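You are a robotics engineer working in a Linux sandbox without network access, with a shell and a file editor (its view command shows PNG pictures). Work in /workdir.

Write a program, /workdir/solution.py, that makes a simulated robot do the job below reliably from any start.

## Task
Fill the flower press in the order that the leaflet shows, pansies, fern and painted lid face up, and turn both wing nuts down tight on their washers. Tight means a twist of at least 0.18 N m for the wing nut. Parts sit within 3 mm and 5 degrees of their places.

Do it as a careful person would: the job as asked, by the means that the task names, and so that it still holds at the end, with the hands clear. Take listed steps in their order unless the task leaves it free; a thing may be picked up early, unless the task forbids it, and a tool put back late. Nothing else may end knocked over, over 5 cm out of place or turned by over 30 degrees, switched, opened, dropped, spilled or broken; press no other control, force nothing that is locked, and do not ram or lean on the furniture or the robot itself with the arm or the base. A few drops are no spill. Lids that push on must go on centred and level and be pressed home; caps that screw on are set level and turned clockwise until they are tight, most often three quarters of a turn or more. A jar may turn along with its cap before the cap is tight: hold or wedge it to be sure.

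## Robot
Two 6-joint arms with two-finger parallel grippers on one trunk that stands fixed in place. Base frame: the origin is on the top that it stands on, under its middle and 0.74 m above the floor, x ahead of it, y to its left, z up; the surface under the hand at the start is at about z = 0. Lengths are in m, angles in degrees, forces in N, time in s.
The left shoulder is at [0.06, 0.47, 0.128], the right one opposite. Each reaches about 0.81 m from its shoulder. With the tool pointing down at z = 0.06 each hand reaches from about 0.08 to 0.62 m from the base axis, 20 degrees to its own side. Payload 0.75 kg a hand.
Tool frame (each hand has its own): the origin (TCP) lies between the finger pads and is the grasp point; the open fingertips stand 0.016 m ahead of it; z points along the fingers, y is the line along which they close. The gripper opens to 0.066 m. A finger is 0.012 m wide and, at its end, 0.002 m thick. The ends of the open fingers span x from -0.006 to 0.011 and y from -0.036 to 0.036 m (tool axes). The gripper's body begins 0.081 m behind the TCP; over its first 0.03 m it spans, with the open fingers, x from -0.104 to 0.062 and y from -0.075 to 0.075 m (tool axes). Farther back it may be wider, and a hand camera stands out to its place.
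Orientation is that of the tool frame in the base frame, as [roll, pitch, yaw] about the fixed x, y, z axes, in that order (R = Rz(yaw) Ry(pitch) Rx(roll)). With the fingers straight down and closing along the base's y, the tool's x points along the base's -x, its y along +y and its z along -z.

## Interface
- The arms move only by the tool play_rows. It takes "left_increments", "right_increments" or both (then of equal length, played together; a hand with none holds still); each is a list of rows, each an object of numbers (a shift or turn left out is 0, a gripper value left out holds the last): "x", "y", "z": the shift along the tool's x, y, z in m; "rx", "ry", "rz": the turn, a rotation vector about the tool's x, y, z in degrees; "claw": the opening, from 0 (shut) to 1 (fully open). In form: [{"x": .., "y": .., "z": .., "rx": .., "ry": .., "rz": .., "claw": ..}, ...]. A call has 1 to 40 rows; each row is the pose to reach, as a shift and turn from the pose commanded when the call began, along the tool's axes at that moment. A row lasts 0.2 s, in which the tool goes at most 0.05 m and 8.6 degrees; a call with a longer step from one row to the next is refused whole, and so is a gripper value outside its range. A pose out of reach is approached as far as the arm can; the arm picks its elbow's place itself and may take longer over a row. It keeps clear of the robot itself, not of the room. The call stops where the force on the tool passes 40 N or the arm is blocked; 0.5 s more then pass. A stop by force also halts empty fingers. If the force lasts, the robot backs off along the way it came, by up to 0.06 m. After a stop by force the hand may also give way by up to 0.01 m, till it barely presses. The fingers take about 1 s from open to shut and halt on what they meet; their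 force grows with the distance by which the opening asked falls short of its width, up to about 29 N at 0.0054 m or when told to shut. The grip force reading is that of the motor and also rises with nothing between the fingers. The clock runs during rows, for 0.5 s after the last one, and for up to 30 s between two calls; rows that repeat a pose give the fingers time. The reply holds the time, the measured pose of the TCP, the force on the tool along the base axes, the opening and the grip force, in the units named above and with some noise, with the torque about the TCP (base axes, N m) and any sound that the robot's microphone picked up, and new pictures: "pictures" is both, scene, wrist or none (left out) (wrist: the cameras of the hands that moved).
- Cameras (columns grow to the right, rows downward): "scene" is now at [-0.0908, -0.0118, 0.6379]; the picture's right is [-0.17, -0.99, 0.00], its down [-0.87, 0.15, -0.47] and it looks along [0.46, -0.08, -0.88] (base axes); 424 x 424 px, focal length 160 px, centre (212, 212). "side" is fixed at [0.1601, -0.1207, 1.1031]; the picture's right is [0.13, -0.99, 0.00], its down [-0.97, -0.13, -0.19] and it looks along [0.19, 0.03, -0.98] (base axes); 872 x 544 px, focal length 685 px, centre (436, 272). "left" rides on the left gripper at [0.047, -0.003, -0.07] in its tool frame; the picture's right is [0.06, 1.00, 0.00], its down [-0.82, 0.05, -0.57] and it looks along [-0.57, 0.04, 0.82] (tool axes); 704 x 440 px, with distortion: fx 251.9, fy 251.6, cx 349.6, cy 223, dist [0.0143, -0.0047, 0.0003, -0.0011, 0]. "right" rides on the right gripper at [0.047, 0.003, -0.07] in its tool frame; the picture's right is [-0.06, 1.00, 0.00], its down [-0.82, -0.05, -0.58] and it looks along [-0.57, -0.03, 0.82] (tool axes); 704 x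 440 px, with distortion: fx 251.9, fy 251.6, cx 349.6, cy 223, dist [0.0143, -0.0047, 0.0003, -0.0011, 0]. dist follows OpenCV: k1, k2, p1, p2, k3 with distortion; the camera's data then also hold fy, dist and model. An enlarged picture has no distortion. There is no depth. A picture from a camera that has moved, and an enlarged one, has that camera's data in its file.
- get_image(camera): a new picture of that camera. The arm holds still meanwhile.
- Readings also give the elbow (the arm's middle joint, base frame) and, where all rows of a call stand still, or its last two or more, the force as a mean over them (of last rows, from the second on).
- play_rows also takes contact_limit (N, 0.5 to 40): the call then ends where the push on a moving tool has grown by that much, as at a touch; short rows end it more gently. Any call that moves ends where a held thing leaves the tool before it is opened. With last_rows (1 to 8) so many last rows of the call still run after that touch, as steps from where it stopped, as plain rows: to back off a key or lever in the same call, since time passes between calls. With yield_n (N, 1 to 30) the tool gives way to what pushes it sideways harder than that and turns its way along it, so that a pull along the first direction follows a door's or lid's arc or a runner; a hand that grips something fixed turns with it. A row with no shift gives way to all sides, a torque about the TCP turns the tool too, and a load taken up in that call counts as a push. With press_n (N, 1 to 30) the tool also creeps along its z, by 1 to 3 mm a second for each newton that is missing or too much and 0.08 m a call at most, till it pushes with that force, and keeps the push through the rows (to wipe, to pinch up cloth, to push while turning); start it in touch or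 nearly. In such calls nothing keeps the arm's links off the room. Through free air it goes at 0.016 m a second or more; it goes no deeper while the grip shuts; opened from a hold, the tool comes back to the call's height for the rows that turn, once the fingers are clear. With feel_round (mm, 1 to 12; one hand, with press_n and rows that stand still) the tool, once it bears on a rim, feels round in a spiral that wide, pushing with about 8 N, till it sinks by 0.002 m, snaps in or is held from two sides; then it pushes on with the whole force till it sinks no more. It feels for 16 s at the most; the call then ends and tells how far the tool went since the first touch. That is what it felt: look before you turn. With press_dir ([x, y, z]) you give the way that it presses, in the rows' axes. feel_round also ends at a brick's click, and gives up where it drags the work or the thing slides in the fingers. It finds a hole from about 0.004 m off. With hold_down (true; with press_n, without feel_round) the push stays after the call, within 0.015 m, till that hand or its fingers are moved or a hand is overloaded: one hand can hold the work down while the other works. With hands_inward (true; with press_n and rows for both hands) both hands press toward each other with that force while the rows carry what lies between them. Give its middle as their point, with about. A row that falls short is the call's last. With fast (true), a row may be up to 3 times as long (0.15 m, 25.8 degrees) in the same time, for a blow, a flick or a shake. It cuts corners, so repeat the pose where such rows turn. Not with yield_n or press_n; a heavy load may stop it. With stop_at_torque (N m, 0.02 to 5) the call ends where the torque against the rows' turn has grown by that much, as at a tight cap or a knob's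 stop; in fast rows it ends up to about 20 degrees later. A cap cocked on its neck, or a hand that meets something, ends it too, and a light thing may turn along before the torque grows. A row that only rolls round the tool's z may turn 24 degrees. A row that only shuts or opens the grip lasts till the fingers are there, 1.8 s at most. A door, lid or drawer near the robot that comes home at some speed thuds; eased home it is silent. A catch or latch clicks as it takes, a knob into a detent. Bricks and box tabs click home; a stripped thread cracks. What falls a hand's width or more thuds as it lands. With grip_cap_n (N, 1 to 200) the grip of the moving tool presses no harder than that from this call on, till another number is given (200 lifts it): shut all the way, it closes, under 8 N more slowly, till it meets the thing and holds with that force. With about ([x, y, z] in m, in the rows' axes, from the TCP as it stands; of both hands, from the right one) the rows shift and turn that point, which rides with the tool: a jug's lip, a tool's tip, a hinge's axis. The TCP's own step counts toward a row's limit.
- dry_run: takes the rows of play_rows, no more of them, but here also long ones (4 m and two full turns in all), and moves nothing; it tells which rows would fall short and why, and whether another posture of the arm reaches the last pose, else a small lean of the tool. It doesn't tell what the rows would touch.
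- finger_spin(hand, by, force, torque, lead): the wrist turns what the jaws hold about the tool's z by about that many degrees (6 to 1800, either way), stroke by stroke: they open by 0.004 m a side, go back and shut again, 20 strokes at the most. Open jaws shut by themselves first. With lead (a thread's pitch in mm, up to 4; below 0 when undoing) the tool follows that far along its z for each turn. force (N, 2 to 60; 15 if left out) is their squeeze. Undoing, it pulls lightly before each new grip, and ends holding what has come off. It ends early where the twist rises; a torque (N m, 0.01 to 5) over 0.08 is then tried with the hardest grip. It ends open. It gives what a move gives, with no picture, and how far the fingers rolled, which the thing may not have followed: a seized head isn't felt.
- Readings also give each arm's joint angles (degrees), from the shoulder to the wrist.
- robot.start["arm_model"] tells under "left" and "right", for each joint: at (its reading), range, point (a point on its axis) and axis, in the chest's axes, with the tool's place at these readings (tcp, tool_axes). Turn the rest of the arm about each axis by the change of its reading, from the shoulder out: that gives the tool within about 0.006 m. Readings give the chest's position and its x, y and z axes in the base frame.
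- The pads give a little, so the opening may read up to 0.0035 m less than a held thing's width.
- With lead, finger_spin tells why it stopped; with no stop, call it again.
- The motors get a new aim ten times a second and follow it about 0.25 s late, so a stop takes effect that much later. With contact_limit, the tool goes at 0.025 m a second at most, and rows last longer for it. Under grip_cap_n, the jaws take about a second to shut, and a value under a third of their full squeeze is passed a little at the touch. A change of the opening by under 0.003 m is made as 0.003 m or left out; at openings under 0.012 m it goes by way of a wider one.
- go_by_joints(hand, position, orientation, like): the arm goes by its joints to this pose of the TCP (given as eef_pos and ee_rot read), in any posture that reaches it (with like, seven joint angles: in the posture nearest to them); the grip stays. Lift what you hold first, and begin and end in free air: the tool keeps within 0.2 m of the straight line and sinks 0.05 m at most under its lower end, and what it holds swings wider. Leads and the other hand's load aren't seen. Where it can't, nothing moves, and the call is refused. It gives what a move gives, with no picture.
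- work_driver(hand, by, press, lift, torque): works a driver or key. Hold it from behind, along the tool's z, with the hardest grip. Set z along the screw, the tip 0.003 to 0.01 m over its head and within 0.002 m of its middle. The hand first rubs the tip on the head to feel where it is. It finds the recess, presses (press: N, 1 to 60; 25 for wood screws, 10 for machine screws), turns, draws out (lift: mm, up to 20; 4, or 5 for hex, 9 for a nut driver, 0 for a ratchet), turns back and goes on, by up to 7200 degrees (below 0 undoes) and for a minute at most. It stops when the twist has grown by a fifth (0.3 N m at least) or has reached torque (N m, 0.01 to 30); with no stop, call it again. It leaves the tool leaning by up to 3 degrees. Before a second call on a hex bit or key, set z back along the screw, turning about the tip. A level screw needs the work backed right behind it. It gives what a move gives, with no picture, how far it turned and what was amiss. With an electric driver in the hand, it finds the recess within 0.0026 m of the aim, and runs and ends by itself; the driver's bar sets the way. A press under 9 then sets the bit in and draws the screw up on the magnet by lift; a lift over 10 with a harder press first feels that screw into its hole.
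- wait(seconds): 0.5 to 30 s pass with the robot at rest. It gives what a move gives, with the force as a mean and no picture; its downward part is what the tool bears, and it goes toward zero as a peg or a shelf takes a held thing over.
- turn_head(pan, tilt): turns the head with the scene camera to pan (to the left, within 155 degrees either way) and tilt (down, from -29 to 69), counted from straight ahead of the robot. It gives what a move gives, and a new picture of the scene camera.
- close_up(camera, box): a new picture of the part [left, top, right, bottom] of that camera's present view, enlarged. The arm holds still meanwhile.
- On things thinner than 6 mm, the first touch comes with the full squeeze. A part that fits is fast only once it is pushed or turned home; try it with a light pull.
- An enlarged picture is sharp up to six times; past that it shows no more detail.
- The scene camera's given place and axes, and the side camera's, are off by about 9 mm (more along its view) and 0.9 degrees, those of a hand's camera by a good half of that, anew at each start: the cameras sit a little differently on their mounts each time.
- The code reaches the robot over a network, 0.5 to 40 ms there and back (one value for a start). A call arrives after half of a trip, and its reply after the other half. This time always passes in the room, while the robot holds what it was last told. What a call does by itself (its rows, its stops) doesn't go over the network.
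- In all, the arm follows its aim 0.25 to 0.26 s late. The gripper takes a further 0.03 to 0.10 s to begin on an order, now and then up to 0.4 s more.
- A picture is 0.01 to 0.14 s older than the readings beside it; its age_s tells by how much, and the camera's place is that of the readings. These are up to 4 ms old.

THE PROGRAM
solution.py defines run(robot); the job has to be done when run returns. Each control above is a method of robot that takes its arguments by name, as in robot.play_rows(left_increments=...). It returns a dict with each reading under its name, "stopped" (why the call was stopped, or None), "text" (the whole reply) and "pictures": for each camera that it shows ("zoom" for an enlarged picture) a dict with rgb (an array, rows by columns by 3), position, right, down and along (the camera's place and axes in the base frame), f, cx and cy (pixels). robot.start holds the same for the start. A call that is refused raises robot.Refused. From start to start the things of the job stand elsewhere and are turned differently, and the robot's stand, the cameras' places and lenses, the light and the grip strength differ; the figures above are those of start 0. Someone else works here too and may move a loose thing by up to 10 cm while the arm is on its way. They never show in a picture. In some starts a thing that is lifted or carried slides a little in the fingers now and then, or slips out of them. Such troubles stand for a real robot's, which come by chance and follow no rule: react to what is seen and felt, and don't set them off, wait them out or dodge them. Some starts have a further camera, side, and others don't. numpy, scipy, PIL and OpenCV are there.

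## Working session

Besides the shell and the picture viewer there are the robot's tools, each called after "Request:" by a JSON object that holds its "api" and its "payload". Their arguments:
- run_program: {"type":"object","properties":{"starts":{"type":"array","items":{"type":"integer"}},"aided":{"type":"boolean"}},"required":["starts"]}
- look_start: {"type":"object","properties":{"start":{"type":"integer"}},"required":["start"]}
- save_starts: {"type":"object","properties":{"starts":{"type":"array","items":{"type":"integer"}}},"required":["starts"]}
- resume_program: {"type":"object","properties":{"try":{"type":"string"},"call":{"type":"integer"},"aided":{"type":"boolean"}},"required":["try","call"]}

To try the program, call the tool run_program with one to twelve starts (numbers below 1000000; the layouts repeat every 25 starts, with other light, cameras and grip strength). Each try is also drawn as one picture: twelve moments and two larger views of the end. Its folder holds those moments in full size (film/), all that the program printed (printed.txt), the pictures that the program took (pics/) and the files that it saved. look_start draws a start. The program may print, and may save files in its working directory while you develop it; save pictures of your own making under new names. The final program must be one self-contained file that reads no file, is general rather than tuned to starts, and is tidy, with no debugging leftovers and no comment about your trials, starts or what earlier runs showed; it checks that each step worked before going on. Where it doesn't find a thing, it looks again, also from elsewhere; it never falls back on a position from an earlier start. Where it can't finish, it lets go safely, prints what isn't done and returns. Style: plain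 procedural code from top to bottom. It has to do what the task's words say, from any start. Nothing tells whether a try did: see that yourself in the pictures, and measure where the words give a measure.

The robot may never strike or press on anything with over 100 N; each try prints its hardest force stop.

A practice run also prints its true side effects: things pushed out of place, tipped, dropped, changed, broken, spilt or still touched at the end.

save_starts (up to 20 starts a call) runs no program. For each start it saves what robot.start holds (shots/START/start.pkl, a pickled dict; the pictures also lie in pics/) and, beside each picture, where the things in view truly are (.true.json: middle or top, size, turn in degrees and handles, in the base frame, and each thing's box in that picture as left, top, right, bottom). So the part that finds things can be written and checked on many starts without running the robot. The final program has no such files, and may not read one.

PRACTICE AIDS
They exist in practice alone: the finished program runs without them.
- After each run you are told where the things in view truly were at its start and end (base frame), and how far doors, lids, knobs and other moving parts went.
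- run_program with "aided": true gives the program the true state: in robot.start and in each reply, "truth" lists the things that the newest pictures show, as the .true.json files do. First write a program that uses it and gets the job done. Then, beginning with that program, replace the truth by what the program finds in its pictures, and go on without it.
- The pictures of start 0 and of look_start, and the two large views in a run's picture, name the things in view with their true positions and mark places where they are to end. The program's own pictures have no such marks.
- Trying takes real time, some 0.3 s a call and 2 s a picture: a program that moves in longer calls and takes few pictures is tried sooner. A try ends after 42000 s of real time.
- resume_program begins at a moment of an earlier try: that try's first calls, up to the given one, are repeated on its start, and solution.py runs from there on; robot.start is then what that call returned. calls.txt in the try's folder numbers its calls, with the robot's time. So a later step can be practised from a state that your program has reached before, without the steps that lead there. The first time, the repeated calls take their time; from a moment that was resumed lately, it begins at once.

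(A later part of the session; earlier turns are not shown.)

```bash
cd /workdir; ls -la . src dev runs shots | head -100; cat src/p1_core.py
```

```text
.:
total 60
drwxr-xr-x  8 agent agent  4096 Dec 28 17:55 .
drwxr-xr-x 22 root  root   4096 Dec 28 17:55 ..
drwxr-xr-x  2 agent agent  4096 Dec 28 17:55 dev
drwxr-xr-x  2 agent agent  4096 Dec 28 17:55 pics
drwxr-xr-x 13 agent agent  4096 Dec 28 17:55 runs
drwxr-xr-x 27 agent agent  4096 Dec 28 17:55 shots
-rw-r--r--  1 agent agent 27437 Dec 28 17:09 solution.py
drwxr-xr-x  2 agent agent  4096 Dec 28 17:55 src
drwxr-xr-x  3 agent agent  4096 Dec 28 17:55 start0

dev:
total 240
drwxr-xr-x 2 agent agent   4096 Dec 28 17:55 .
drwxr-xr-x 8 agent agent   4096 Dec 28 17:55 ..
-rw-r--r-- 1 agent agent    616 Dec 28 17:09 build.py
-rw-r--r-- 1 agent agent 126845 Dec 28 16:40 cal.pkl
-rw-r--r-- 1 agent agent   2143 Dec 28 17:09 debug.py
-rw-r--r-- 1 agent agent   2290 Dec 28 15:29 e1.py
-rw-r--r-- 1 agent agent   2358 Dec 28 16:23 e2.py
-rw-r--r-- 1 agent agent   1102 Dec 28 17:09 e3.py
-rw-r--r-- 1 agent agent   4434 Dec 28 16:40 grid.py
-rw-r--r-- 1 agent agent    857 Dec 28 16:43 kin.py
-rw-r--r-- 1 agent agent   1315 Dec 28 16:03 leaf.py
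-rw-r--r-- 1 agent agent   1738 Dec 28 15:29 lib0.py
-rw-r--r-- 1 agent agent    670 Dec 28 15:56 mont.py
-rw-r--r-- 1 agent agent   1964 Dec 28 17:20 off.py
-rw-r--r-- 1 agent agent    990 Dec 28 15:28 summ.py
-rw-r--r-- 1 agent agent    510 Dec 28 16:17 t1.py
-rw-r--r-- 1 agent agent    732 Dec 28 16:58 t10.py
-rw-r--r-- 1 agent agent   1064 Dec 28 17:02 t11.py
-rw-r--r-- 1 agent agent    786 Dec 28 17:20 t12.py
-rw-r--r-- 1 agent agent   1988 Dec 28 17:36 t13.py
-rw-r--r-- 1 agent agent   1075 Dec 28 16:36 t2.py
-rw-r--r-- 1 agent agent   1234 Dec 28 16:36 t3.py
-rw-r--r-- 1 agent agent    564 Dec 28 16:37 t4.py
-rw-r--r-- 1 agent agent   1291 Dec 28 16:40 t5.py
-rw-r--r-- 1 agent agent    781 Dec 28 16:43 t6.py
-rw-r--r-- 1 agent agent   2109 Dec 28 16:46 t7.py
-rw-r--r-- 1 agent agent   2886 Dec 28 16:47 t8.py
-rw-r--r-- 1 agent agent   2043 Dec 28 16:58 t9.py
-rw-r--r-- 1 agent agent   1160 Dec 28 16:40 v0.py

runs:
total 52
drwxr-xr-x 13 agent agent 4096 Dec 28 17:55 .
drwxr-xr-x  8 agent agent 4096 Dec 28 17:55 ..
drwxr-xr-x  2 agent agent 4096 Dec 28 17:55 004_start0
drwxr-xr-x  2 agent agent 4096 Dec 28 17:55 005_start0
drwxr-xr-x  2 agent agent 4096 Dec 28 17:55 005_start1
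drwxr-xr-x  2 agent agent 4096 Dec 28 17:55 005_start10
drwxr-xr-x  2 agent agent 4096 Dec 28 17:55 005_start13
drwxr-xr-x  2 agent agent 4096 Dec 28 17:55 006_start2
drwxr-xr-x  2 agent agent 4096 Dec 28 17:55 006_start3
drwxr-xr-x  2 agent agent 4096 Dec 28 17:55 006_start4
drwxr-xr-x  2 agent agent 4096 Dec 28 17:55 006_start5
drwxr-xr-x  2 agent agent 4096 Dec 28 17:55 006_start6
drwxr-xr-x  2 agent agent 4096 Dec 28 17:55 006_start7

shots:
total 108
drwxr-xr-x 27 agent agent 4096 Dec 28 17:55 .
drwxr-xr-x  8 agent agent 4096 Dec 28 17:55 ..
drwxr-xr-x  3 agent agent 4096 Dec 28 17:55 0
drwxr-xr-x  3 agent agent 4096 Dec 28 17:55 1
drwxr-xr-x  3 agent agent 4096 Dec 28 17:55 10
drwxr-xr-x  3 agent agent 4096 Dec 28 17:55 11
drwxr-xr-x  3 agent agent 4096 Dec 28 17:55 12
drwxr-xr-x  3 agent agent 4096 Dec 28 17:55 13
drwxr-xr-x  3 agent agent 4096 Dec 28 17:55 14
drwxr-xr-x  3 agent agent 4096 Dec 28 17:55 15
drwxr-xr-x  3 agent agent 4096 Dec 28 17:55 16
drwxr-xr-x  3 agent agent 4096 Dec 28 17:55 17
drwxr-xr-x  3 agent agent 4096 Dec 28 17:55 18
drwxr-xr-x  3 agent agent 4096 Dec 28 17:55 19
drwxr-xr-x  3 agent agent 4096 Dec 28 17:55 2
drwxr-xr-x  3 agent agent 4096 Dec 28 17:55 20
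drwxr-xr-x  3 agent agent 4096 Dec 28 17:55 21
drwxr-xr-x  3 agent agent 4096 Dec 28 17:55 22
drwxr-xr-x  3 agent agent 4096 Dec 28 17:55 23
drwxr-xr-x  3 agent agent 4096 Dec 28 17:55 24
drwxr-xr-x  3 agent agent 4096 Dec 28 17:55 3
drwxr-xr-x  3 agent agent 4096 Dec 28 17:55 4
drwxr-xr-x  3 agent agent 4096 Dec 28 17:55 5
drwxr-xr-x  3 agent agent 4096 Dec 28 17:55 6
drwxr-xr-x  3 agent agent 4096 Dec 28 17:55 7
drwxr-xr-x  3 agent agent 4096 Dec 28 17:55 8
drwxr-xr-x  3 agent agent 4096 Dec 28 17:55 9

src:
total 32
drwxr-xr-x 2 agent agent  4096 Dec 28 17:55 .
drwxr-xr-x 8 agent agent  4096 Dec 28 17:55 ..
-rw-r--r-- 1 agent agent 24173 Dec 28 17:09 p1_core.py
"""Fill the flower press in the leaflet's order and turn both wing nuts tight.

Everything is measured in the frame of the project board (x away from the robot, y to the left, z up).
The grid printed on the board tells where a hand camera truly is, and that keeps each arm calibrated.
"""
import cv2
import numpy as np
from scipy import ndimage
from scipy.optimize import least_squares
from scipy.spatial.transform import Rotation

RAD = np.pi / 180
UP = np.array([0.0, 0.0, 1.0])

# The board: height of its top, half size, and the spacing and origin of its grid.
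MAT = 0.013
BOARD = np.array([0.19, 0.44])
GRID = 0.0254
GRID_ORIGIN = np.array([-0.160, 0.420])

# The hand: full opening, and the corners of the open fingertips in the tool frame.
OPENING = 0.066
TIP = 0.016
TIP_CORNERS = np.array([[0.0082, -0.033, TIP], [-0.0018, -0.033, TIP], [0.0082, 0.033, TIP], [-0.0018, 0.033, TIP]])

# How far each joint rests behind its command after moving down or up its range; learnt further at work.
FRICTION_LAG = np.array([[-0.2, -1.4, -0.5, -0.2, -0.25, -0.25], [0.15, 0.6, 0.4, 0.3, 0.25, 0.15]]) * RAD

# Spread of an arm's unknown errors: joint zeros, wrist sag, place of its foot, place and turn of its camera.
ERROR_SPREAD = np.r_[0.03, 0.01, 0.01, 0.04, 0.04, 0.04, 0.01, 0.01, 0.02, 0.02, 0.002, [0.006] * 3, [0.008] * 3]


class Setback(Exception):
    """A step did not work out; the message says what was seen or felt."""


# ---------------------------------------------------------------- geometry

def rot_y(a):
    return np.array([[np.cos(a), 0, np.sin(a)], [0, 1, 0], [-np.sin(a), 0, np.cos(a)]])


def rot_z(a):
    return np.array([[np.cos(a), -np.sin(a), 0], [np.sin(a), np.cos(a), 0], [0, 0, 1]])


def turn(vector):
    return cv2.Rodrigues(np.array(vector, float))[0]


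def turn_vector(R):
    return Rotation.from_matrix(R).as_rotvec()


def wrap(value, period=2 * np.pi):
    return (value + period / 2) % period - period / 2


def norm(v):
    return np.linalg.norm(v, axis=-1)


def heading(v):
    return np.arctan2(v[1], v[0])


def tilt_of(R):
    return np.arccos(np.clip(R[2, 2], -1, 1))


def tool_down(yaw, lean=0.0):
    """Tool axes with the camera looking toward yaw and the fingers leaning that way by lean."""
    return rot_z(yaw) @ rot_y(np.pi - lean)


def jacobian(function, x, step=1e-5):
    y = function(x)
    return y, np.column_stack([(function(x + step * e) - y) / step for e in np.eye(len(x))])


# ---------------------------------------------------------------- arm model

def make_arm(start, name):
    model = start["arm_model"][name]
    used = [0, 1, 3, 4, 5, 6]
    shoulder, elbow, wrist = (np.array(model["point"][j]) for j in (1, 3, 5))
    upper = elbow - shoulder
    side = np.sign(shoulder[1])
    outward = rot_z(-side * model["at"][0] * RAD)[:, 0]
    arm = dict(name=name, side=side, shoulder=shoulder + start["chest position"],
               lengths=(norm(upper), norm(wrist - elbow), norm(model["tcp"] - wrist)),
               crook=np.arctan2(upper @ outward, upper[2]) - model["at"][1] * RAD,
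               limits=np.array(model["range"])[used] * RAD, lag=FRICTION_LAG.copy(),
               errors=np.zeros(len(ERROR_SPREAD)), spread=np.diag(ERROR_SPREAD ** 2), held=None)
    p, R = read_pose(start, name)
    view = make_view(start["pictures"][name])
    arm["mount"] = (R.T @ (view["p"] - p), R.T @ view["R"])
    arm["q"] = inverse(arm, p, R)
    arm["aim"] = arm["q"].copy()
    return arm


def read_pose(reply, name):
    R = Rotation.from_euler("xyz", reply[name + "_ee_rot"], degrees=True).as_matrix()
    return np.array(reply[name + "_eef_pos"], float), R


def forward(arm, q):
    """The pose that the robot reads for joint angles q, in its own frame."""
    upper, fore, hand = arm["lengths"]
    forearm = rot_z(q[0]) @ rot_y(q[1] + q[2])
    R = forearm @ rot_z(q[3]) @ rot_y(q[4]) @ rot_z(q[5])
    elbow = arm["shoulder"] + upper * (rot_z(q[0]) @ rot_y(q[1] + arm["crook"]))[:, 2]
    return elbow + fore * forearm[:, 2] + hand * R[:, 2], R


def inverse(arm, p, R):
    upper, fore, hand = arm["lengths"]
    d = p - hand * R[:, 2] - arm["shoulder"]
    bend = np.arccos(np.clip((d @ d - upper ** 2 - fore ** 2) / (2 * upper * fore), -1, 1))
    lift = np.arctan2(norm(d[:2]), d[2]) - np.arctan2(fore * np.sin(bend), upper + fore * np.cos(bend))
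    W = (rot_z(heading(d)) @ rot_y(lift + bend)).T @ R
    return np.array([heading(d), lift - arm["crook"], bend + arm["crook"],
                     heading(W[:, 2]), tilt_of(W), np.arctan2(W[2, 1], -W[2, 0])])


def joint_errors(q, errors):
    forearm = rot_y(q[1] + q[2]) @ rot_z(q[3])
    moment = np.cross((forearm @ rot_y(q[4]))[:, 2], -UP)
    return errors[:6] + [0, 0, 0, errors[6] * moment @ forearm[:, 2], errors[7] * moment @ forearm[:, 1], 0]


def hand_pose(w, arm, q=None, errors=None):
    """Where the tool truly is, on the board."""
    q = arm["q"] if q is None else q
    errors = arm["errors"] if errors is None else errors
    p, R = forward(arm, q + joint_errors(q, errors))
    origin, axes = w["board"]
    return axes.T @ (p + errors[8:11] - origin), axes.T @ R


def camera_mount(arm, errors):
    return arm["mount"][0] + errors[11:14], turn(errors[14:17]) @ arm["mount"][1]


def camera_pose(w, arm, q, errors):
    p, R = hand_pose(w, arm, q, errors)
    place, axes = camera_mount(arm, errors)
    return p + R @ place, R @ axes


def joints_for(w, arm, p, R):
    """The joint readings at which the tool truly has this pose on the board."""
    origin, axes = w["board"]
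    q = inverse(arm, origin + axes @ p - arm["errors"][8:11], axes @ R)
    return q - joint_errors(q, arm["errors"])


def ease(w, arm, p, R):
    """The angle that is left to the nearest joint limit, stretched elbow or straight wrist."""
    q = joints_for(w, arm, p, R)
    room = np.minimum(q - arm["limits"][:, 0], arm["limits"][:, 1] - q).min() - 4 * RAD
    return min(room, q[2] - arm["crook"] - 16 * RAD, q[4] - 15 * RAD)


def learn(arm, misfit, noise):
    """One Kalman step on the arm's errors, for a misfit that should be zero."""
    y, J = jacobian(misfit, arm["errors"])
    gain = arm["spread"] @ J.T @ np.linalg.inv(J @ arm["spread"] @ J.T + noise)
    arm["errors"] = arm["errors"] - gain @ y
    arm["spread"] = arm["spread"] - gain @ J @ arm["spread"]


# ---------------------------------------------------------------- moving

def take_readings(w, reply):
    for arm in w["arms"]:
        arm["q"] = inverse(arm, *read_pose(reply, arm["name"]))
        arm["gap"] = reply[arm["name"] + "_finger_gap"]
        arm["torque"] = np.array(reply[arm["name"] + "_ft_torque"])
    return reply


def play(w, arm, poses, claws=None, **options):
    """Send the tool through poses given in the robot's frame."""
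    p0, R0 = forward(arm, arm["aim"])
    rows = []
    for i, (p, R) in enumerate(poses):
        values = np.r_[R0.T @ (p - p0), turn_vector(R0.T @ R) / RAD]
        rows.append(dict(zip(("x", "y", "z", "rx", "ry", "rz"), np.round(values, 6).tolist())))
        if claws is not None:
            rows[-1]["claw"] = float(np.clip(claws[i] / OPENING, 0, 1))
    reply = take_readings(w, w["robot"].play_rows(**{arm["name"] + "_increments": rows}, **options))
    arm["aim"] = arm["q"].copy() if reply["stopped"] else inverse(arm, *poses[-1])
    return reply


def drive(w, arm, aim, speed=0.15, rest=0):
    """Move the command along a straight line to the joint angles aim, then rest some rows."""
    start = arm["aim"]
    (p0, R0), (p1, _) = forward(arm, start), forward(arm, aim)
    parts = [R0] + [forward(arm, start + (aim - start) * s)[1] for s in (0.25, 0.5, 0.75, 1)]
    angle = 4 * max(norm(turn_vector(a.T @ b)) for a, b in zip(parts, parts[1:]))
    count = int(np.ceil(1.4 * max(norm(p1 - p0) / (0.2 * speed), angle / (8 * RAD), 0.1)))
    t = np.arange(1, count + 1) / count
    shares = np.r_[t - 0.4 * np.sin(2 * np.pi * t) / (2 * np.pi), np.ones(rest)]
    poses = [(p0 + (p1 - p0) * s, forward(arm, start + (aim - start) * s)[1]) for s in shares]
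    size = 40 if angle < 160 * RAD else 20
    for i in range(0, len(poses), size):
        reply = play(w, arm, poses[i:i + size])
        if reply["stopped"]:
            raise Setback(f"the {arm['name']} arm was stopped: {reply['stopped']}")


def step_joints(w, arm, goal, speed=0.15, rest=4, free=True):
    """Command the joints past goal by their friction lag; in free air, learn that lag."""
    need = goal - arm["q"]
    moving = abs(need) > 0.03 * RAD
    way = ((need > 0).astype(int), np.arange(6))
    drive(w, arm, np.where(moving, goal + arm["lag"][way], arm["aim"]), speed, rest)
    if free and rest >= 3:
        seen = np.clip(arm["aim"] - arm["q"], FRICTION_LAG[way] - RAD, FRICTION_LAG[way] + RAD)
        arm["lag"][way] += moving * 0.6 * (seen - arm["lag"][way])


def move(w, arm, p, R, speed=0.15, rest=0, free=True):
    if ease(w, arm, p, R) < -8 * RAD:
        raise Setback(f"the {arm['name']} arm does not reach {np.round(p, 3)}")
    step_joints(w, arm, joints_for(w, arm, p, R), speed, rest, free)


def settle(w, arm, p, R, within=0.0006, speed=0.1, tries=6, lever=0.03):
    """Move to a pose and correct until points within lever of the fingertips are that close to theirs."""
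    p = np.asarray(p, float)

    def misses(q):
        now, axes = hand_pose(w, arm, q)
        return np.r_[now + TIP * axes[:, 2] - p - TIP * R[:, 2], turn_vector(axes @ R.T)]

    for _ in range(tries):
        miss, J = jacobian(misses, arm["q"])
        level = abs(miss[2]) < 0.0015 and norm(miss[3:5]) < 1.2 * RAD
        if level and np.hypot(norm(miss[:2]), lever * miss[5]) < within:
            return True
        by_wrist = np.r_[0, 0, 0, -np.linalg.lstsq(J[[0, 1, 5], 3:], miss[[0, 1, 5]], rcond=None)[0]]
        if level and norm((miss + J @ by_wrist)[3:5]) < 0.9 * RAD:
            step_joints(w, arm, arm["q"] + by_wrist, rest=3)
        else:
            move(w, arm, p, R, speed, rest=4)
    return norm(misses(arm["q"])[:2]) < within


def set_fingers(w, arm, gap, force=200):
    here = forward(arm, arm["aim"])
    play(w, arm, [here] * (9 if force < 8 else 3), [gap] * 9, grip_cap_n=force)


def park(w, arm):
    """Raise the arm out of the head camera's view, above its own end of the board."""
    p, R = forward(arm, arm["aim"])
    spot = arm["shoulder"] + [0.18, 0, 0.2]
    if norm(p - spot) > 0.03:
        if p[2] < 0.14:
            rise(w, arm, 0.15)
        drive(w, arm, inverse(arm, spot, tool_down(0)), speed=0.22)


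def rise(w, arm, height):
    """Go up to a height, drawing in toward the shoulder where the arm is too short."""
    p, R = hand_pose(w, arm)
    if p[2] < height - 0.004:
        goal = np.r_[p[:2], height]
        inward = w["board"][1].T @ -rot_z(arm["q"][0])[:, 0]
        while joints_for(w, arm, goal, R)[2] < arm["crook"] + 14 * RAD:
            goal = goal + 0.002 * inward
        step_joints(w, arm, joints_for(w, arm, goal, R), 0.1, rest=0)


# ---------------------------------------------------------------- cameras

def make_view(picture):
    focal = np.array([picture["f"], picture.get("fy", picture["f"])], float)
    centre = np.array([picture["cx"], picture["cy"]], float)
    rgb = np.ascontiguousarray(picture["rgb"], np.uint8)
    if "dist" in picture:
        K = np.array([[focal[0], 0, centre[0]], [0, focal[1], centre[1]], [0, 0, 1]])
        maps = cv2.initUndistortRectifyMap(K, np.array(picture["dist"], float), None, K, rgb.shape[1::-1], cv2.CV_32FC1)
        rgb = cv2.remap(rgb, *maps, cv2.INTER_CUBIC, borderMode=cv2.BORDER_REPLICATE)
    axes = Rotation.from_matrix(np.column_stack([picture["right"], picture["down"], picture["along"]])).as_matrix()
    return dict(rgb=rgb, focal=focal, centre=centre, p=np.array(picture["position"], float), R=axes)


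def project(view, points):
    d = (points - view["p"]) @ view["R"]
    return d[..., :2] / np.maximum(d[..., 2:], 1e-3) * view["focal"] + view["centre"]


def sight_lines(view, pixels):
    d = (pixels - view["centre"]) / view["focal"]
    return np.concatenate([d, np.ones_like(d[..., :1])], -1) @ view["R"].T


def on_level(view, pixels, z):
    d = sight_lines(view, pixels)
    return view["p"] + d * (z - view["p"][2]) / d[..., 2:]


def tones(rgb, blur=1.0):
    """Blueness, greenness and lightness of each pixel, as logarithms."""
    log = np.log(cv2.GaussianBlur(rgb.astype(np.float32), (0, 0), blur) + 4)
    return log[..., 2] - log[..., 0], log[..., 1] - (log[..., 0] + log[..., 2]) / 2, log.mean(-1)


def mat_pixels(rgb):
    blue, green, light = tones(rgb)
    rough = (blue > 0.15) & (blue < 0.9) & (abs(green) < 0.12) & (light > 4.0)
    if rough.sum() < 500:
        return rough & False
    b, g, l = (np.median(t[rough]) for t in (blue, green, light))
    return (abs(blue - b) < 0.4 * b + 0.02) & (abs(green - g) < 0.05) & (light > l - 0.55) & (light < l + 0.45)


def shrink(mask, by):
    return cv2.erode(mask.astype(np.uint8), np.ones((2 * by + 1,) * 2, np.uint8), borderValue=0) > 0


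def grow(mask, by):
    return cv2.dilate(mask.astype(np.uint8), cv2.getStructuringElement(cv2.MORPH_ELLIPSE, (2 * by + 1,) * 2)) > 0


def biggest_outline(mask):
    outlines = cv2.findContours(mask.astype(np.uint8), cv2.RETR_EXTERNAL, cv2.CHAIN_APPROX_NONE)[0]
    if not outlines:
        raise Setback("the picture does not show what was looked for")
    return max(outlines, key=cv2.contourArea)[:, 0]


def grid_points(view):
    """Points on the board's thin light lines, with the direction across each line."""
    mat = shrink(mat_pixels(view["rgb"]), 4)
    if mat.sum() < 500:
        return np.zeros((0, 2)), np.zeros((0, 2))
    gy, gx = np.gradient(cv2.GaussianBlur(view["rgb"].astype(np.float32).mean(-1), (0, 0), 1.3))
    (gxy, gxx), gyy = np.gradient(gx), np.gradient(gy, axis=0)
    weight = (np.maximum(np.hypot((gxx - gyy) / 2, gxy) - (gxx + gyy) / 2, 0) * mat) ** 2
    angle = np.arctan2(cv2.GaussianBlur(-2 * gxy * weight, (0, 0), 3), cv2.GaussianBlur((gyy - gxx) * weight, (0, 0), 3)) / 2
    nx, ny = np.cos(angle), np.sin(angle)
    crest = -(gxx * nx * nx + 2 * gxy * nx * ny + gyy * ny * ny)
    offset = (gx * nx + gy * ny) / np.maximum(crest, 1e-6)
    found = mat & (abs(offset) < 0.6) & (crest > max(3 * np.median(abs(gxx + gyy)[mat]), 0.15))
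    across = np.stack([nx[found], ny[found]], -1)
    pixels = np.argwhere(found)[:, ::-1] + across * offset[found][:, None]
    d = sight_lines(view, pixels)
    steep = d[:, 2] < -0.4 * norm(d)
    return pixels[steep], across[steep]


def grid_coordinates(view, pixels, across):
    """For each line point: the board axis that it marks, its place on it, metres a pixel, and if it lines up."""
    d, R = sight_lines(view, pixels), view["R"]
    slope = (MAT - view["p"][2]) * (R[:2, :2] - d[:, :2, None] / d[:, 2, None, None] * R[2, :2])
    slope = slope / d[:, 2, None, None] / view["focal"][0]
    match = abs(np.einsum("nij,nj->ni", slope, across)) / norm(slope)
    pick = (np.arange(len(d)), match.argmax(1))
    return pick[1], on_level(view, pixels, MAT)[pick], norm(slope)[pick], match[pick] > 0.96


def level_by_lines(view, pixels, across, spread):
    """The camera's axes from the directions of the longer pieces of line."""
    axis, _, _, good = grid_coordinates(view, pixels, across)
    normals, along, weights = [], [], []
    for a in (0, 1):
        some = pixels[good & (axis == a)]
        columns, rows = np.round(some).astype(int).T
        drawn = np.zeros(view["rgb"].shape[:2], bool)
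        drawn[rows, columns] = True
        piece = ndimage.label(grow(drawn, 2))[0][rows, columns]
        for k in np.flatnonzero(np.bincount(piece, minlength=1) >= 14):
            points = some[piece == k]
            _, size, ways = np.linalg.svd(points - points.mean(0), full_matrices=False)
            if size[1] < 0.5 * np.sqrt(len(points)):
                normal = np.cross(*sight_lines(view, points.mean(0) + np.outer([0, 1], ways[0])))
                normals.append(normal / norm(normal))
                along.append(np.eye(3)[1 - a])
                weights.append(1 / ((0.6 / size[0]) ** 2 + 0.004 ** 2))
    change = np.zeros(3)
    for scale in (0.1, 0.06, 0.04, 0.03, 0.02, 0.015, 0.01) if len(normals) > 3 else ():
        turned = np.array(normals) @ turn(change).T
        miss, J = (turned * along).sum(1), np.cross(turned, along)
        weight = np.array(weights) / (1 + (miss / scale) ** 2) ** 2
        change -= np.linalg.solve(J.T * weight @ J + np.eye(3) / spread ** 2, J.T @ (miss * weight) + change / spread ** 2)
    return turn(change) @ view["R"]


def place_by_grid(view, rough):
    """The view with its camera's true pose and that pose's covariance, or None where too little grid shows."""
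    pixels, across = grid_points(view)
    if len(pixels) < 200:
        return None
    fit = dict(view)
    if rough:
        fit["R"] = level_by_lines(view, pixels, across, 0.04)
        axis, place, size, good = grid_coordinates(fit, pixels, across)
        height = view["p"][2] - MAT
        heights = height + np.arange(-0.02, 0.02, 0.0005)
        beats = np.exp(2j * np.pi * np.outer(heights / height, place - view["p"][axis]) / GRID) * good / (1 + (size / 0.0008) ** 2)
        sums = np.array([beats[:, axis == a].sum(1) for a in (0, 1)])
        best = abs(sums).sum(0).argmax()
        shift = wrap(GRID_ORIGIN - np.angle(sums[:, best]) * GRID / (2 * np.pi) - view["p"][:2], GRID)
        fit["p"] = np.r_[view["p"][:2] + shift, MAT + heights[best]]
    pull = np.diag([1 / 0.001 ** 2] * 3 + [1 / 0.005 ** 2] * 3) * (0.01 if rough else 2)
    for scale in (6, 4, 3, 2, 1.5, 1, 1, 1):
        axis, place, size, good = grid_coordinates(fit, pixels, across)
        d = sight_lines(fit, pixels)
        blur = np.hypot(size, 0.0004)
        miss = wrap(place - GRID_ORIGIN[axis], GRID) / blur
        slide = np.eye(3)[axis] - np.outer(d[np.arange(len(d)), axis] / d[:, 2], UP)
        J = np.c_[slide, np.cross(d, slide) * (MAT - fit["p"][2]) / d[:, 2:]] / blur[:, None]
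        good &= size < GRID / 8
        weight = good / (1 + (miss / scale) ** 2) ** 2
        info = J.T * weight @ J + pull
        moved = np.r_[fit["p"] - view["p"], turn_vector(fit["R"] @ view["R"].T)]
        change = -np.linalg.solve(info, J.T @ (miss * weight) + pull @ moved)
        fit["p"], fit["R"] = fit["p"] + change[:3], turn(change[3:]) @ fit["R"]
    on_line = good & (abs(miss) < 1)
    if on_line.sum() < max(150, 0.85 * good.sum()):
        return None
    return dict(fit, spread=10 * np.linalg.inv(info))


def learn_from_view(w, arm, q, view):
    def misfit(errors):
        p, R = camera_pose(w, arm, q, errors)
        return np.r_[p - view["p"], turn_vector(R @ view["R"].T)]

    arm["spread"][:6, :6] += np.diag([0.0003] * 3 + [0.001] * 3) ** 2
    learn(arm, misfit, view["spread"] + np.diag([0.0001] * 3 + [0.0007] * 3) ** 2)


def hand_picture(w, arm):
    view = make_view(w["robot"].get_image(camera=arm["name"])["pictures"][arm["name"]])
    view["p"], view["R"] = camera_pose(w, arm, arm["q"], arm["errors"])
    return view


def look(w, arm):
    """A picture from the hand, with the camera's pose on the board."""
    take_readings(w, w["robot"].wait(seconds=0.5))
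    view = hand_picture(w, arm)
    placed = place_by_grid(view, False) or place_by_grid(view, True)
    if placed and norm(placed["p"] - view["p"]) < 0.008:
        learn_from_view(w, arm, arm["q"], placed)
        view["p"], view["R"] = camera_pose(w, arm, arm["q"], arm["errors"])
    return view


def calibrate_hand(w, arm):
    """Learn the arm's errors from its fingertips and from the grid, as seen in several postures."""
    side, shots = arm["side"], []
    for x, y, z, yaw, lean in ((-0.17, 0.30, 0.19, 0, 0), (-0.09, 0.27, 0.15, 100, 0), (-0.10, 0.20, 0.15, 30, 25),
                               (-0.14, 0.24, 0.15, 170, 0), (-0.10, 0.20, 0.15, -20, 0)):
        move(w, arm, np.array([x, side * y, z]), tool_down(-side * yaw * RAD, lean * RAD), speed=0.2, rest=6)
        shots.append((arm["q"], hand_picture(w, arm)))

    # The fingers are what stays dark in all of the pictures.
    grey = np.sort([view["rgb"].max(-1) for _, view in shots], axis=0)[-2].astype(np.float32)
    grey = cv2.resize(cv2.GaussianBlur(grey, (0, 0), 0.5), None, fx=4, fy=4, interpolation=cv2.INTER_CUBIC)
    middle, low = 4 * (shots[0][1]["centre"] + [0, 60]).astype(int)
    dark = grey < (np.median(grey[:low // 2]) + np.percentile(grey[low:], 25)) / 2
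    corners = []
    for inward, left in ((1, 0), (-1, middle)):
        outline = (biggest_outline(dark[:low, left:left + middle]) + [left, 0] + 0.5) / 4 - 0.5
        corners += [outline[(outline @ way).argmax()] for way in ([inward * 0.85, -0.55], [inward, 0.12])]

    def corner_misfit(errors):
        place, axes = camera_mount(arm, errors)
        return (project(dict(shots[0][1], p=place, R=axes), TIP_CORNERS) - corners).ravel()

    for blur in (6, 1):
        learn(arm, corner_misfit, blur ** 2 * np.diag([0.5, 1, 0.5, 2.5] * 2) ** 2)

    # The board's corner in the first picture tells which line of the grid is which.
    used = 0
    for q, view in shots:
        view["p"], view["R"] = camera_pose(w, arm, q, arm["errors"])
        placed = place_by_grid(view, True)
        if placed and not used:
            rim = on_level(placed, biggest_outline(shrink(grow(shrink(mat_pixels(view["rgb"]), 2), 4), 1)), MAT)
            corner = np.array([np.percentile(rim[:, 0], 1), side * np.percentile(side * rim[:, 1], 99)])
            placed["p"][:2] += GRID * np.round((BOARD * [-1, side] - corner) / GRID)
        if placed:
            learn_from_view(w, arm, q, dict(placed, spread=placed["spread"] * 100))
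            learn_from_view(w, arm, q, placed)
            used += 1
        elif not used:
            break
    if used < 3:
        raise Setback(f"the {arm['name']} hand's camera does not show the board's grid")


def head_picture(w, corners):
    """An enlarged picture from the head that takes in these points of the board."""
    pixels = project(w["head"], corners)
    middle, half = (pixels.min(0) + pixels.max(0)) / 2, np.ptp(pixels, axis=0).max() / 2 + 2
    size = np.array(w["head"]["rgb"].shape[1::-1])
    half = min(half, size.min() / 2)
    middle = np.clip(middle, half, size - half)
    reply = w["robot"].close_up(camera="scene", box=np.round(np.r_[middle - half, middle + half]).astype(int).tolist())
    return dict(make_view(reply["pictures"]["zoom"]), p=w["head"]["p"], R=w["head"]["R"])


def find_board(w):
    """Find the board by its outline, and from then on place the head camera relative to it."""
    w["head"] = make_view(take_readings(w, w["robot"].turn_head(pan=-8, tilt=55))["pictures"]["scene"])
    rim = on_level(w["head"], biggest_outline(grow(shrink(mat_pixels(w["head"]["rgb"]), 1), 3)), MAT)
    middle = (rim.min(0) + rim.max(0)) / 2
    view = head_picture(w, middle + np.array([[x, y, 0] for x in (-0.24, 0.26) for y in (-0.52, 0.52)]))
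    mat = mat_pixels(view["rgb"])
    near = abs(on_level(view, np.indices(mat.shape)[::-1].transpose(1, 2, 0), MAT) - middle)[..., :2] < BOARD + 0.07
    whole = np.zeros(mat.shape, np.uint8)
    cv2.fillPoly(whole, [biggest_outline(grow(shrink(mat & near.all(-1), 1), 8))], 1)
    cv2.fillPoly(whole, [cv2.convexHull(np.argwhere(grow(shrink(mat, 1), 2) & (whole > 0))[:, ::-1])], 2)
    outline = biggest_outline(whole == 2).astype(float)
    (x, y), _, angle = cv2.minAreaRect(on_level(view, outline, MAT)[:, :2].astype(np.float32))
    origin, axes = np.array([x, y, 0]), rot_z(wrap(angle, 90) * RAD)

    def placed(change):
        return dict(view, p=axes.T @ (view["p"] - origin) + change[:3], R=turn(change[3:]) @ axes.T @ view["R"])

    def misfit(change):
        beyond = (abs(on_level(placed(change), outline, MAT)[:, :2]) - BOARD).max(1)
        return np.r_[beyond / 0.002, change / 0.02]

    fit = least_squares(misfit, np.zeros(6), loss="cauchy", x_scale=0.01)
    if np.mean(abs(fit.fun) < 2) < 0.7:
        raise Setback("the head camera does not show the project board")
    w["board"] = (origin, axes)
    w["head"].update(p=placed(fit.x)["p"], R=placed(fit.x)["R"])
```

```bash
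cd /workdir; cat dev/build.py dev/debug.py dev/e3.py dev/off.py dev/mont.py
```

```text
"""build.py main.py [run_folder call]  -> development solution.py"""
import sys,glob,pickle,zlib,base64
src=''.join(open(f).read() for f in sorted(glob.glob('/workdir/src/p*.py')))
src=src.replace('#D ','')
state,base='',0
if len(sys.argv)>2:
    base=int(sys.argv[3]); M=pickle.loads(zlib.decompress(open(f'/workdir/runs/{sys.argv[2]}/log.pkl.z','rb').read()))[1]
    state=base64.b64encode(zlib.compress(M[base])).decode()
open('/workdir/solution.py','w').write(src+open('/workdir/dev/debug.py').read()+''.join(open('/workdir/dev/'+f).read() for f in sys.argv[1].split('+'))+f'\n_BASE={base}\n_STATE={state!r}\n')

# ======== development wrapper (not part of the final program)
import pickle as _pk, copy as _cp, base64 as _b64, zlib as _zl, traceback as _tb, sys as _sys
np.set_printoptions(precision=1, suppress=True, linewidth=200)
_LOG = []; _W = {}; _MARK = {}
class _Rob:
    def __init__(s, r):
        s._r = r; s.start = r.start; s.Refused = r.Refused; s.truth = r.start.get('truth'); s.last = r.start
        s._keep('start', {}, r.start)
    def _keep(s, name, kw, rep):
        q = dict(rep); q['pictures'] = {c: {k: v for k, v in p.items() if k != 'rgb'} for c, p in rep.get('pictures', {}).items()}
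        f = _sys._getframe(); st = []
        while f and len(st) < 9:
            st.append(f.f_code.co_name); f = f.f_back
        ws = _W.get('w')
        snap = _cp.deepcopy({k: v for k, v in ws.items() if k not in ('robot', 'head', 'maps')}) if ws and q['pictures'] else None
        _LOG.append((name, kw, q, st[2:], snap))
    def __getattr__(s, name):
        def call(**kw):
            rep = getattr(s._r, name)(**kw); s._keep(name, kw, rep)
            if rep.get('truth') and rep.get('pictures'): s.truth = rep['truth']
            if 'time_s' in rep: s.last = rep
            if rep.get('stopped'): print('  [%d] STOPPED %s' % (len(_LOG) - 1 + _BASE, rep['stopped']))
            return rep
        return call
def mark(w, name):
    take_readings(w, w['robot'].wait(seconds=0.5))
    n = len(_LOG) - 1 + _BASE
    _MARK[n] = _pk.dumps({k: (dict(v, rgb=v['rgb'] * 0) if k == 'head' else v) for k, v in w.items() if k != 'robot'})
    print('MARK', n, name, 't=%.0f' % w['robot'].last['time_s'])
def say(*a): print('  [%d]' % (len(_LOG) - 1 + _BASE), *a)
def run(robot):
    r = _Rob(robot)
    try:
        if _STATE:
            w = _pk.loads(_zl.decompress(_b64.b64decode(_STATE))); w['robot'] = r
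        else:
            w = dict(robot=r, board=(np.zeros(3), np.eye(3)), arms=[make_arm(robot.start, n) for n in ('left', 'right')])
        _W['w'] = w
        main(w, bool(_STATE))
    except Exception:
        print(_tb.format_exc())
    finally:
        open('log.pkl.z', 'wb').write(_zl.compress(_pk.dumps((_LOG, _MARK))))
def main(w, resumed):
    for a in w['arms']: park(w, a)
    find_board(w)
    say('board', w['board'][0] * 1000, heading(w['board'][1][:, 0]) / RAD)
    for y in (-0.23, 0.23):
        head_picture(w, np.array([[x, y + d, z] for x in (-.2, .2) for d in (-.24, .24) for z in (0, 0.05)]))
    rng = np.random.default_rng(0)
    for a in w['arms']:
        calibrate_hand(w, a)
        say(a['name'], 'q', a['errors'][:8] / RAD, 'foot', a['errors'][8:11] * 1000, 'cam', a['errors'][11:14] * 1000, a['errors'][14:] / RAD)
        out = []
        for k in range(5):
            p = np.array([-0.14, -w['board'][0][1] + a['side'] * rng.uniform(0.0, 0.2), rng.uniform(0.06, 0.11)]); R = tool_down(-a['side'] * rng.uniform(0, 1.6))
            n = len(_LOG); ok = settle(w, a, p, R, within=0.0004, lever=0.1, tries=8); n = len(_LOG) - n
            p1, R1 = hand_pose(w, a); look(w, a); p2, R2 = hand_pose(w, a)
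            out.append('%s%d %s %s' % ('ok' if ok else 'NO', n, (p1 - p) * 1000, (p2 - p1) * 1000))
        say(' | '.join(out)); say('lag', (a['lag'] / RAD).round(2).tolist())
        park(w, a)
"""offline helpers"""
import sys,glob,pickle,zlib,json,os,time,copy
sys.path.insert(0,'/workdir/dev')
exec(''.join(open(f).read() for f in sorted(glob.glob('/workdir/src/p*.py'))))
from mont import mont
np.set_printoptions(precision=1,suppress=True,linewidth=200)
def load(run):
    L,M=pickle.loads(zlib.decompress(open(f'/workdir/runs/{run}/log.pkl.z','rb').read()))
    files={}
    for f in sorted(glob.glob(f'/workdir/runs/{run}/pics/*.png'),key=lambda f:int(os.path.basename(f).split('_')[0])): files.setdefault(os.path.basename(f)[:-4].split('_')[1],[]).append(f)
    for e in reversed(L):
        for c,p in e[2]['pictures'].items(): p['file']=files[c].pop() if files.get(c) else None
    return L
def raw(e):
    c,p=list(e[2]['pictures'].items())[0]
    return c,make_view(dict(p,rgb=cv2.imread(p['file'])[...,::-1]))
def hview(L,i,refine=True):
    c,v=raw(L[i]); w=copy.deepcopy(L[i][4]); arm=[a for a in w['arms'] if a['name']==c][0]
    v['p'],v['R']=camera_pose(w,arm,arm['q'],arm['errors'])
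    placed=refine and (place_by_grid(v,False) or place_by_grid(v,True))
    if placed: learn_from_view(w,arm,arm['q'],placed); v['p'],v['R']=camera_pose(w,arm,arm['q'],arm['errors'])
    if 'study' in globals(): v=study(v,finger_solids(w,arm))
    return w,arm,v
def board_frame(s):
    T={(t['name'],tuple(t['centre'])):t for f in glob.glob(f'/workdir/shots/{s%25}/pics/*.true.json') for t in json.load(open(f))['things'] if 'centre' in t}.values()
    Ls=np.array(sorted([t['centre'][:2] for t in T if t['name'][:4] in('corr','felt','fern','pans','pain')],key=lambda c:c[1]))
    R=rot_z(-np.arctan(np.polyfit(Ls[:,1],Ls[:,0],1)[0]))
    return np.r_[Ls.mean(0),0]-R[:,0]*0.02,R,list(T)
def rect(v,c,half,res,R=np.eye(3)):
    a,b=np.meshgrid(np.arange(-half,half,res),np.arange(half,-half,-res))
    q=project(v,c+a[...,None]*R[:,0]+b[...,None]*R[:,1]).astype(np.float32)
    return cv2.remap(v['rgb'],q[...,0],q[...,1],cv2.INTER_CUBIC)[...,::-1].copy()
import sys,cv2,numpy as np
def mont(ims,out,cols=2,w=704):
    ims=[cv2.resize(i,(w,int(i.shape[0]*w/i.shape[1])),interpolation=cv2.INTER_AREA if w<i.shape[1] else cv2.INTER_CUBIC) for i in ims]
    h=max(i.shape[0] for i in ims)
    rows=(len(ims)+cols-1)//cols
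    M=np.zeros((rows*h,cols*w,3),np.uint8)
    for k,i in enumerate(ims): M[k//cols*h:k//cols*h+i.shape[0],k%cols*w:k%cols*w+w]=i
    cv2.imwrite(out,M)
if __name__=='__main__':
    out,cols,w=sys.argv[1],int(sys.argv[2]),int(sys.argv[3])
    ims=[]
    for f in sys.argv[4:]:
        i=cv2.imread(f); cv2.putText(i,f.split('/')[-1][:-4],(4,16),0,0.55,(0,255,255),1); ims.append(i)
    mont(ims,out,cols,w)
```

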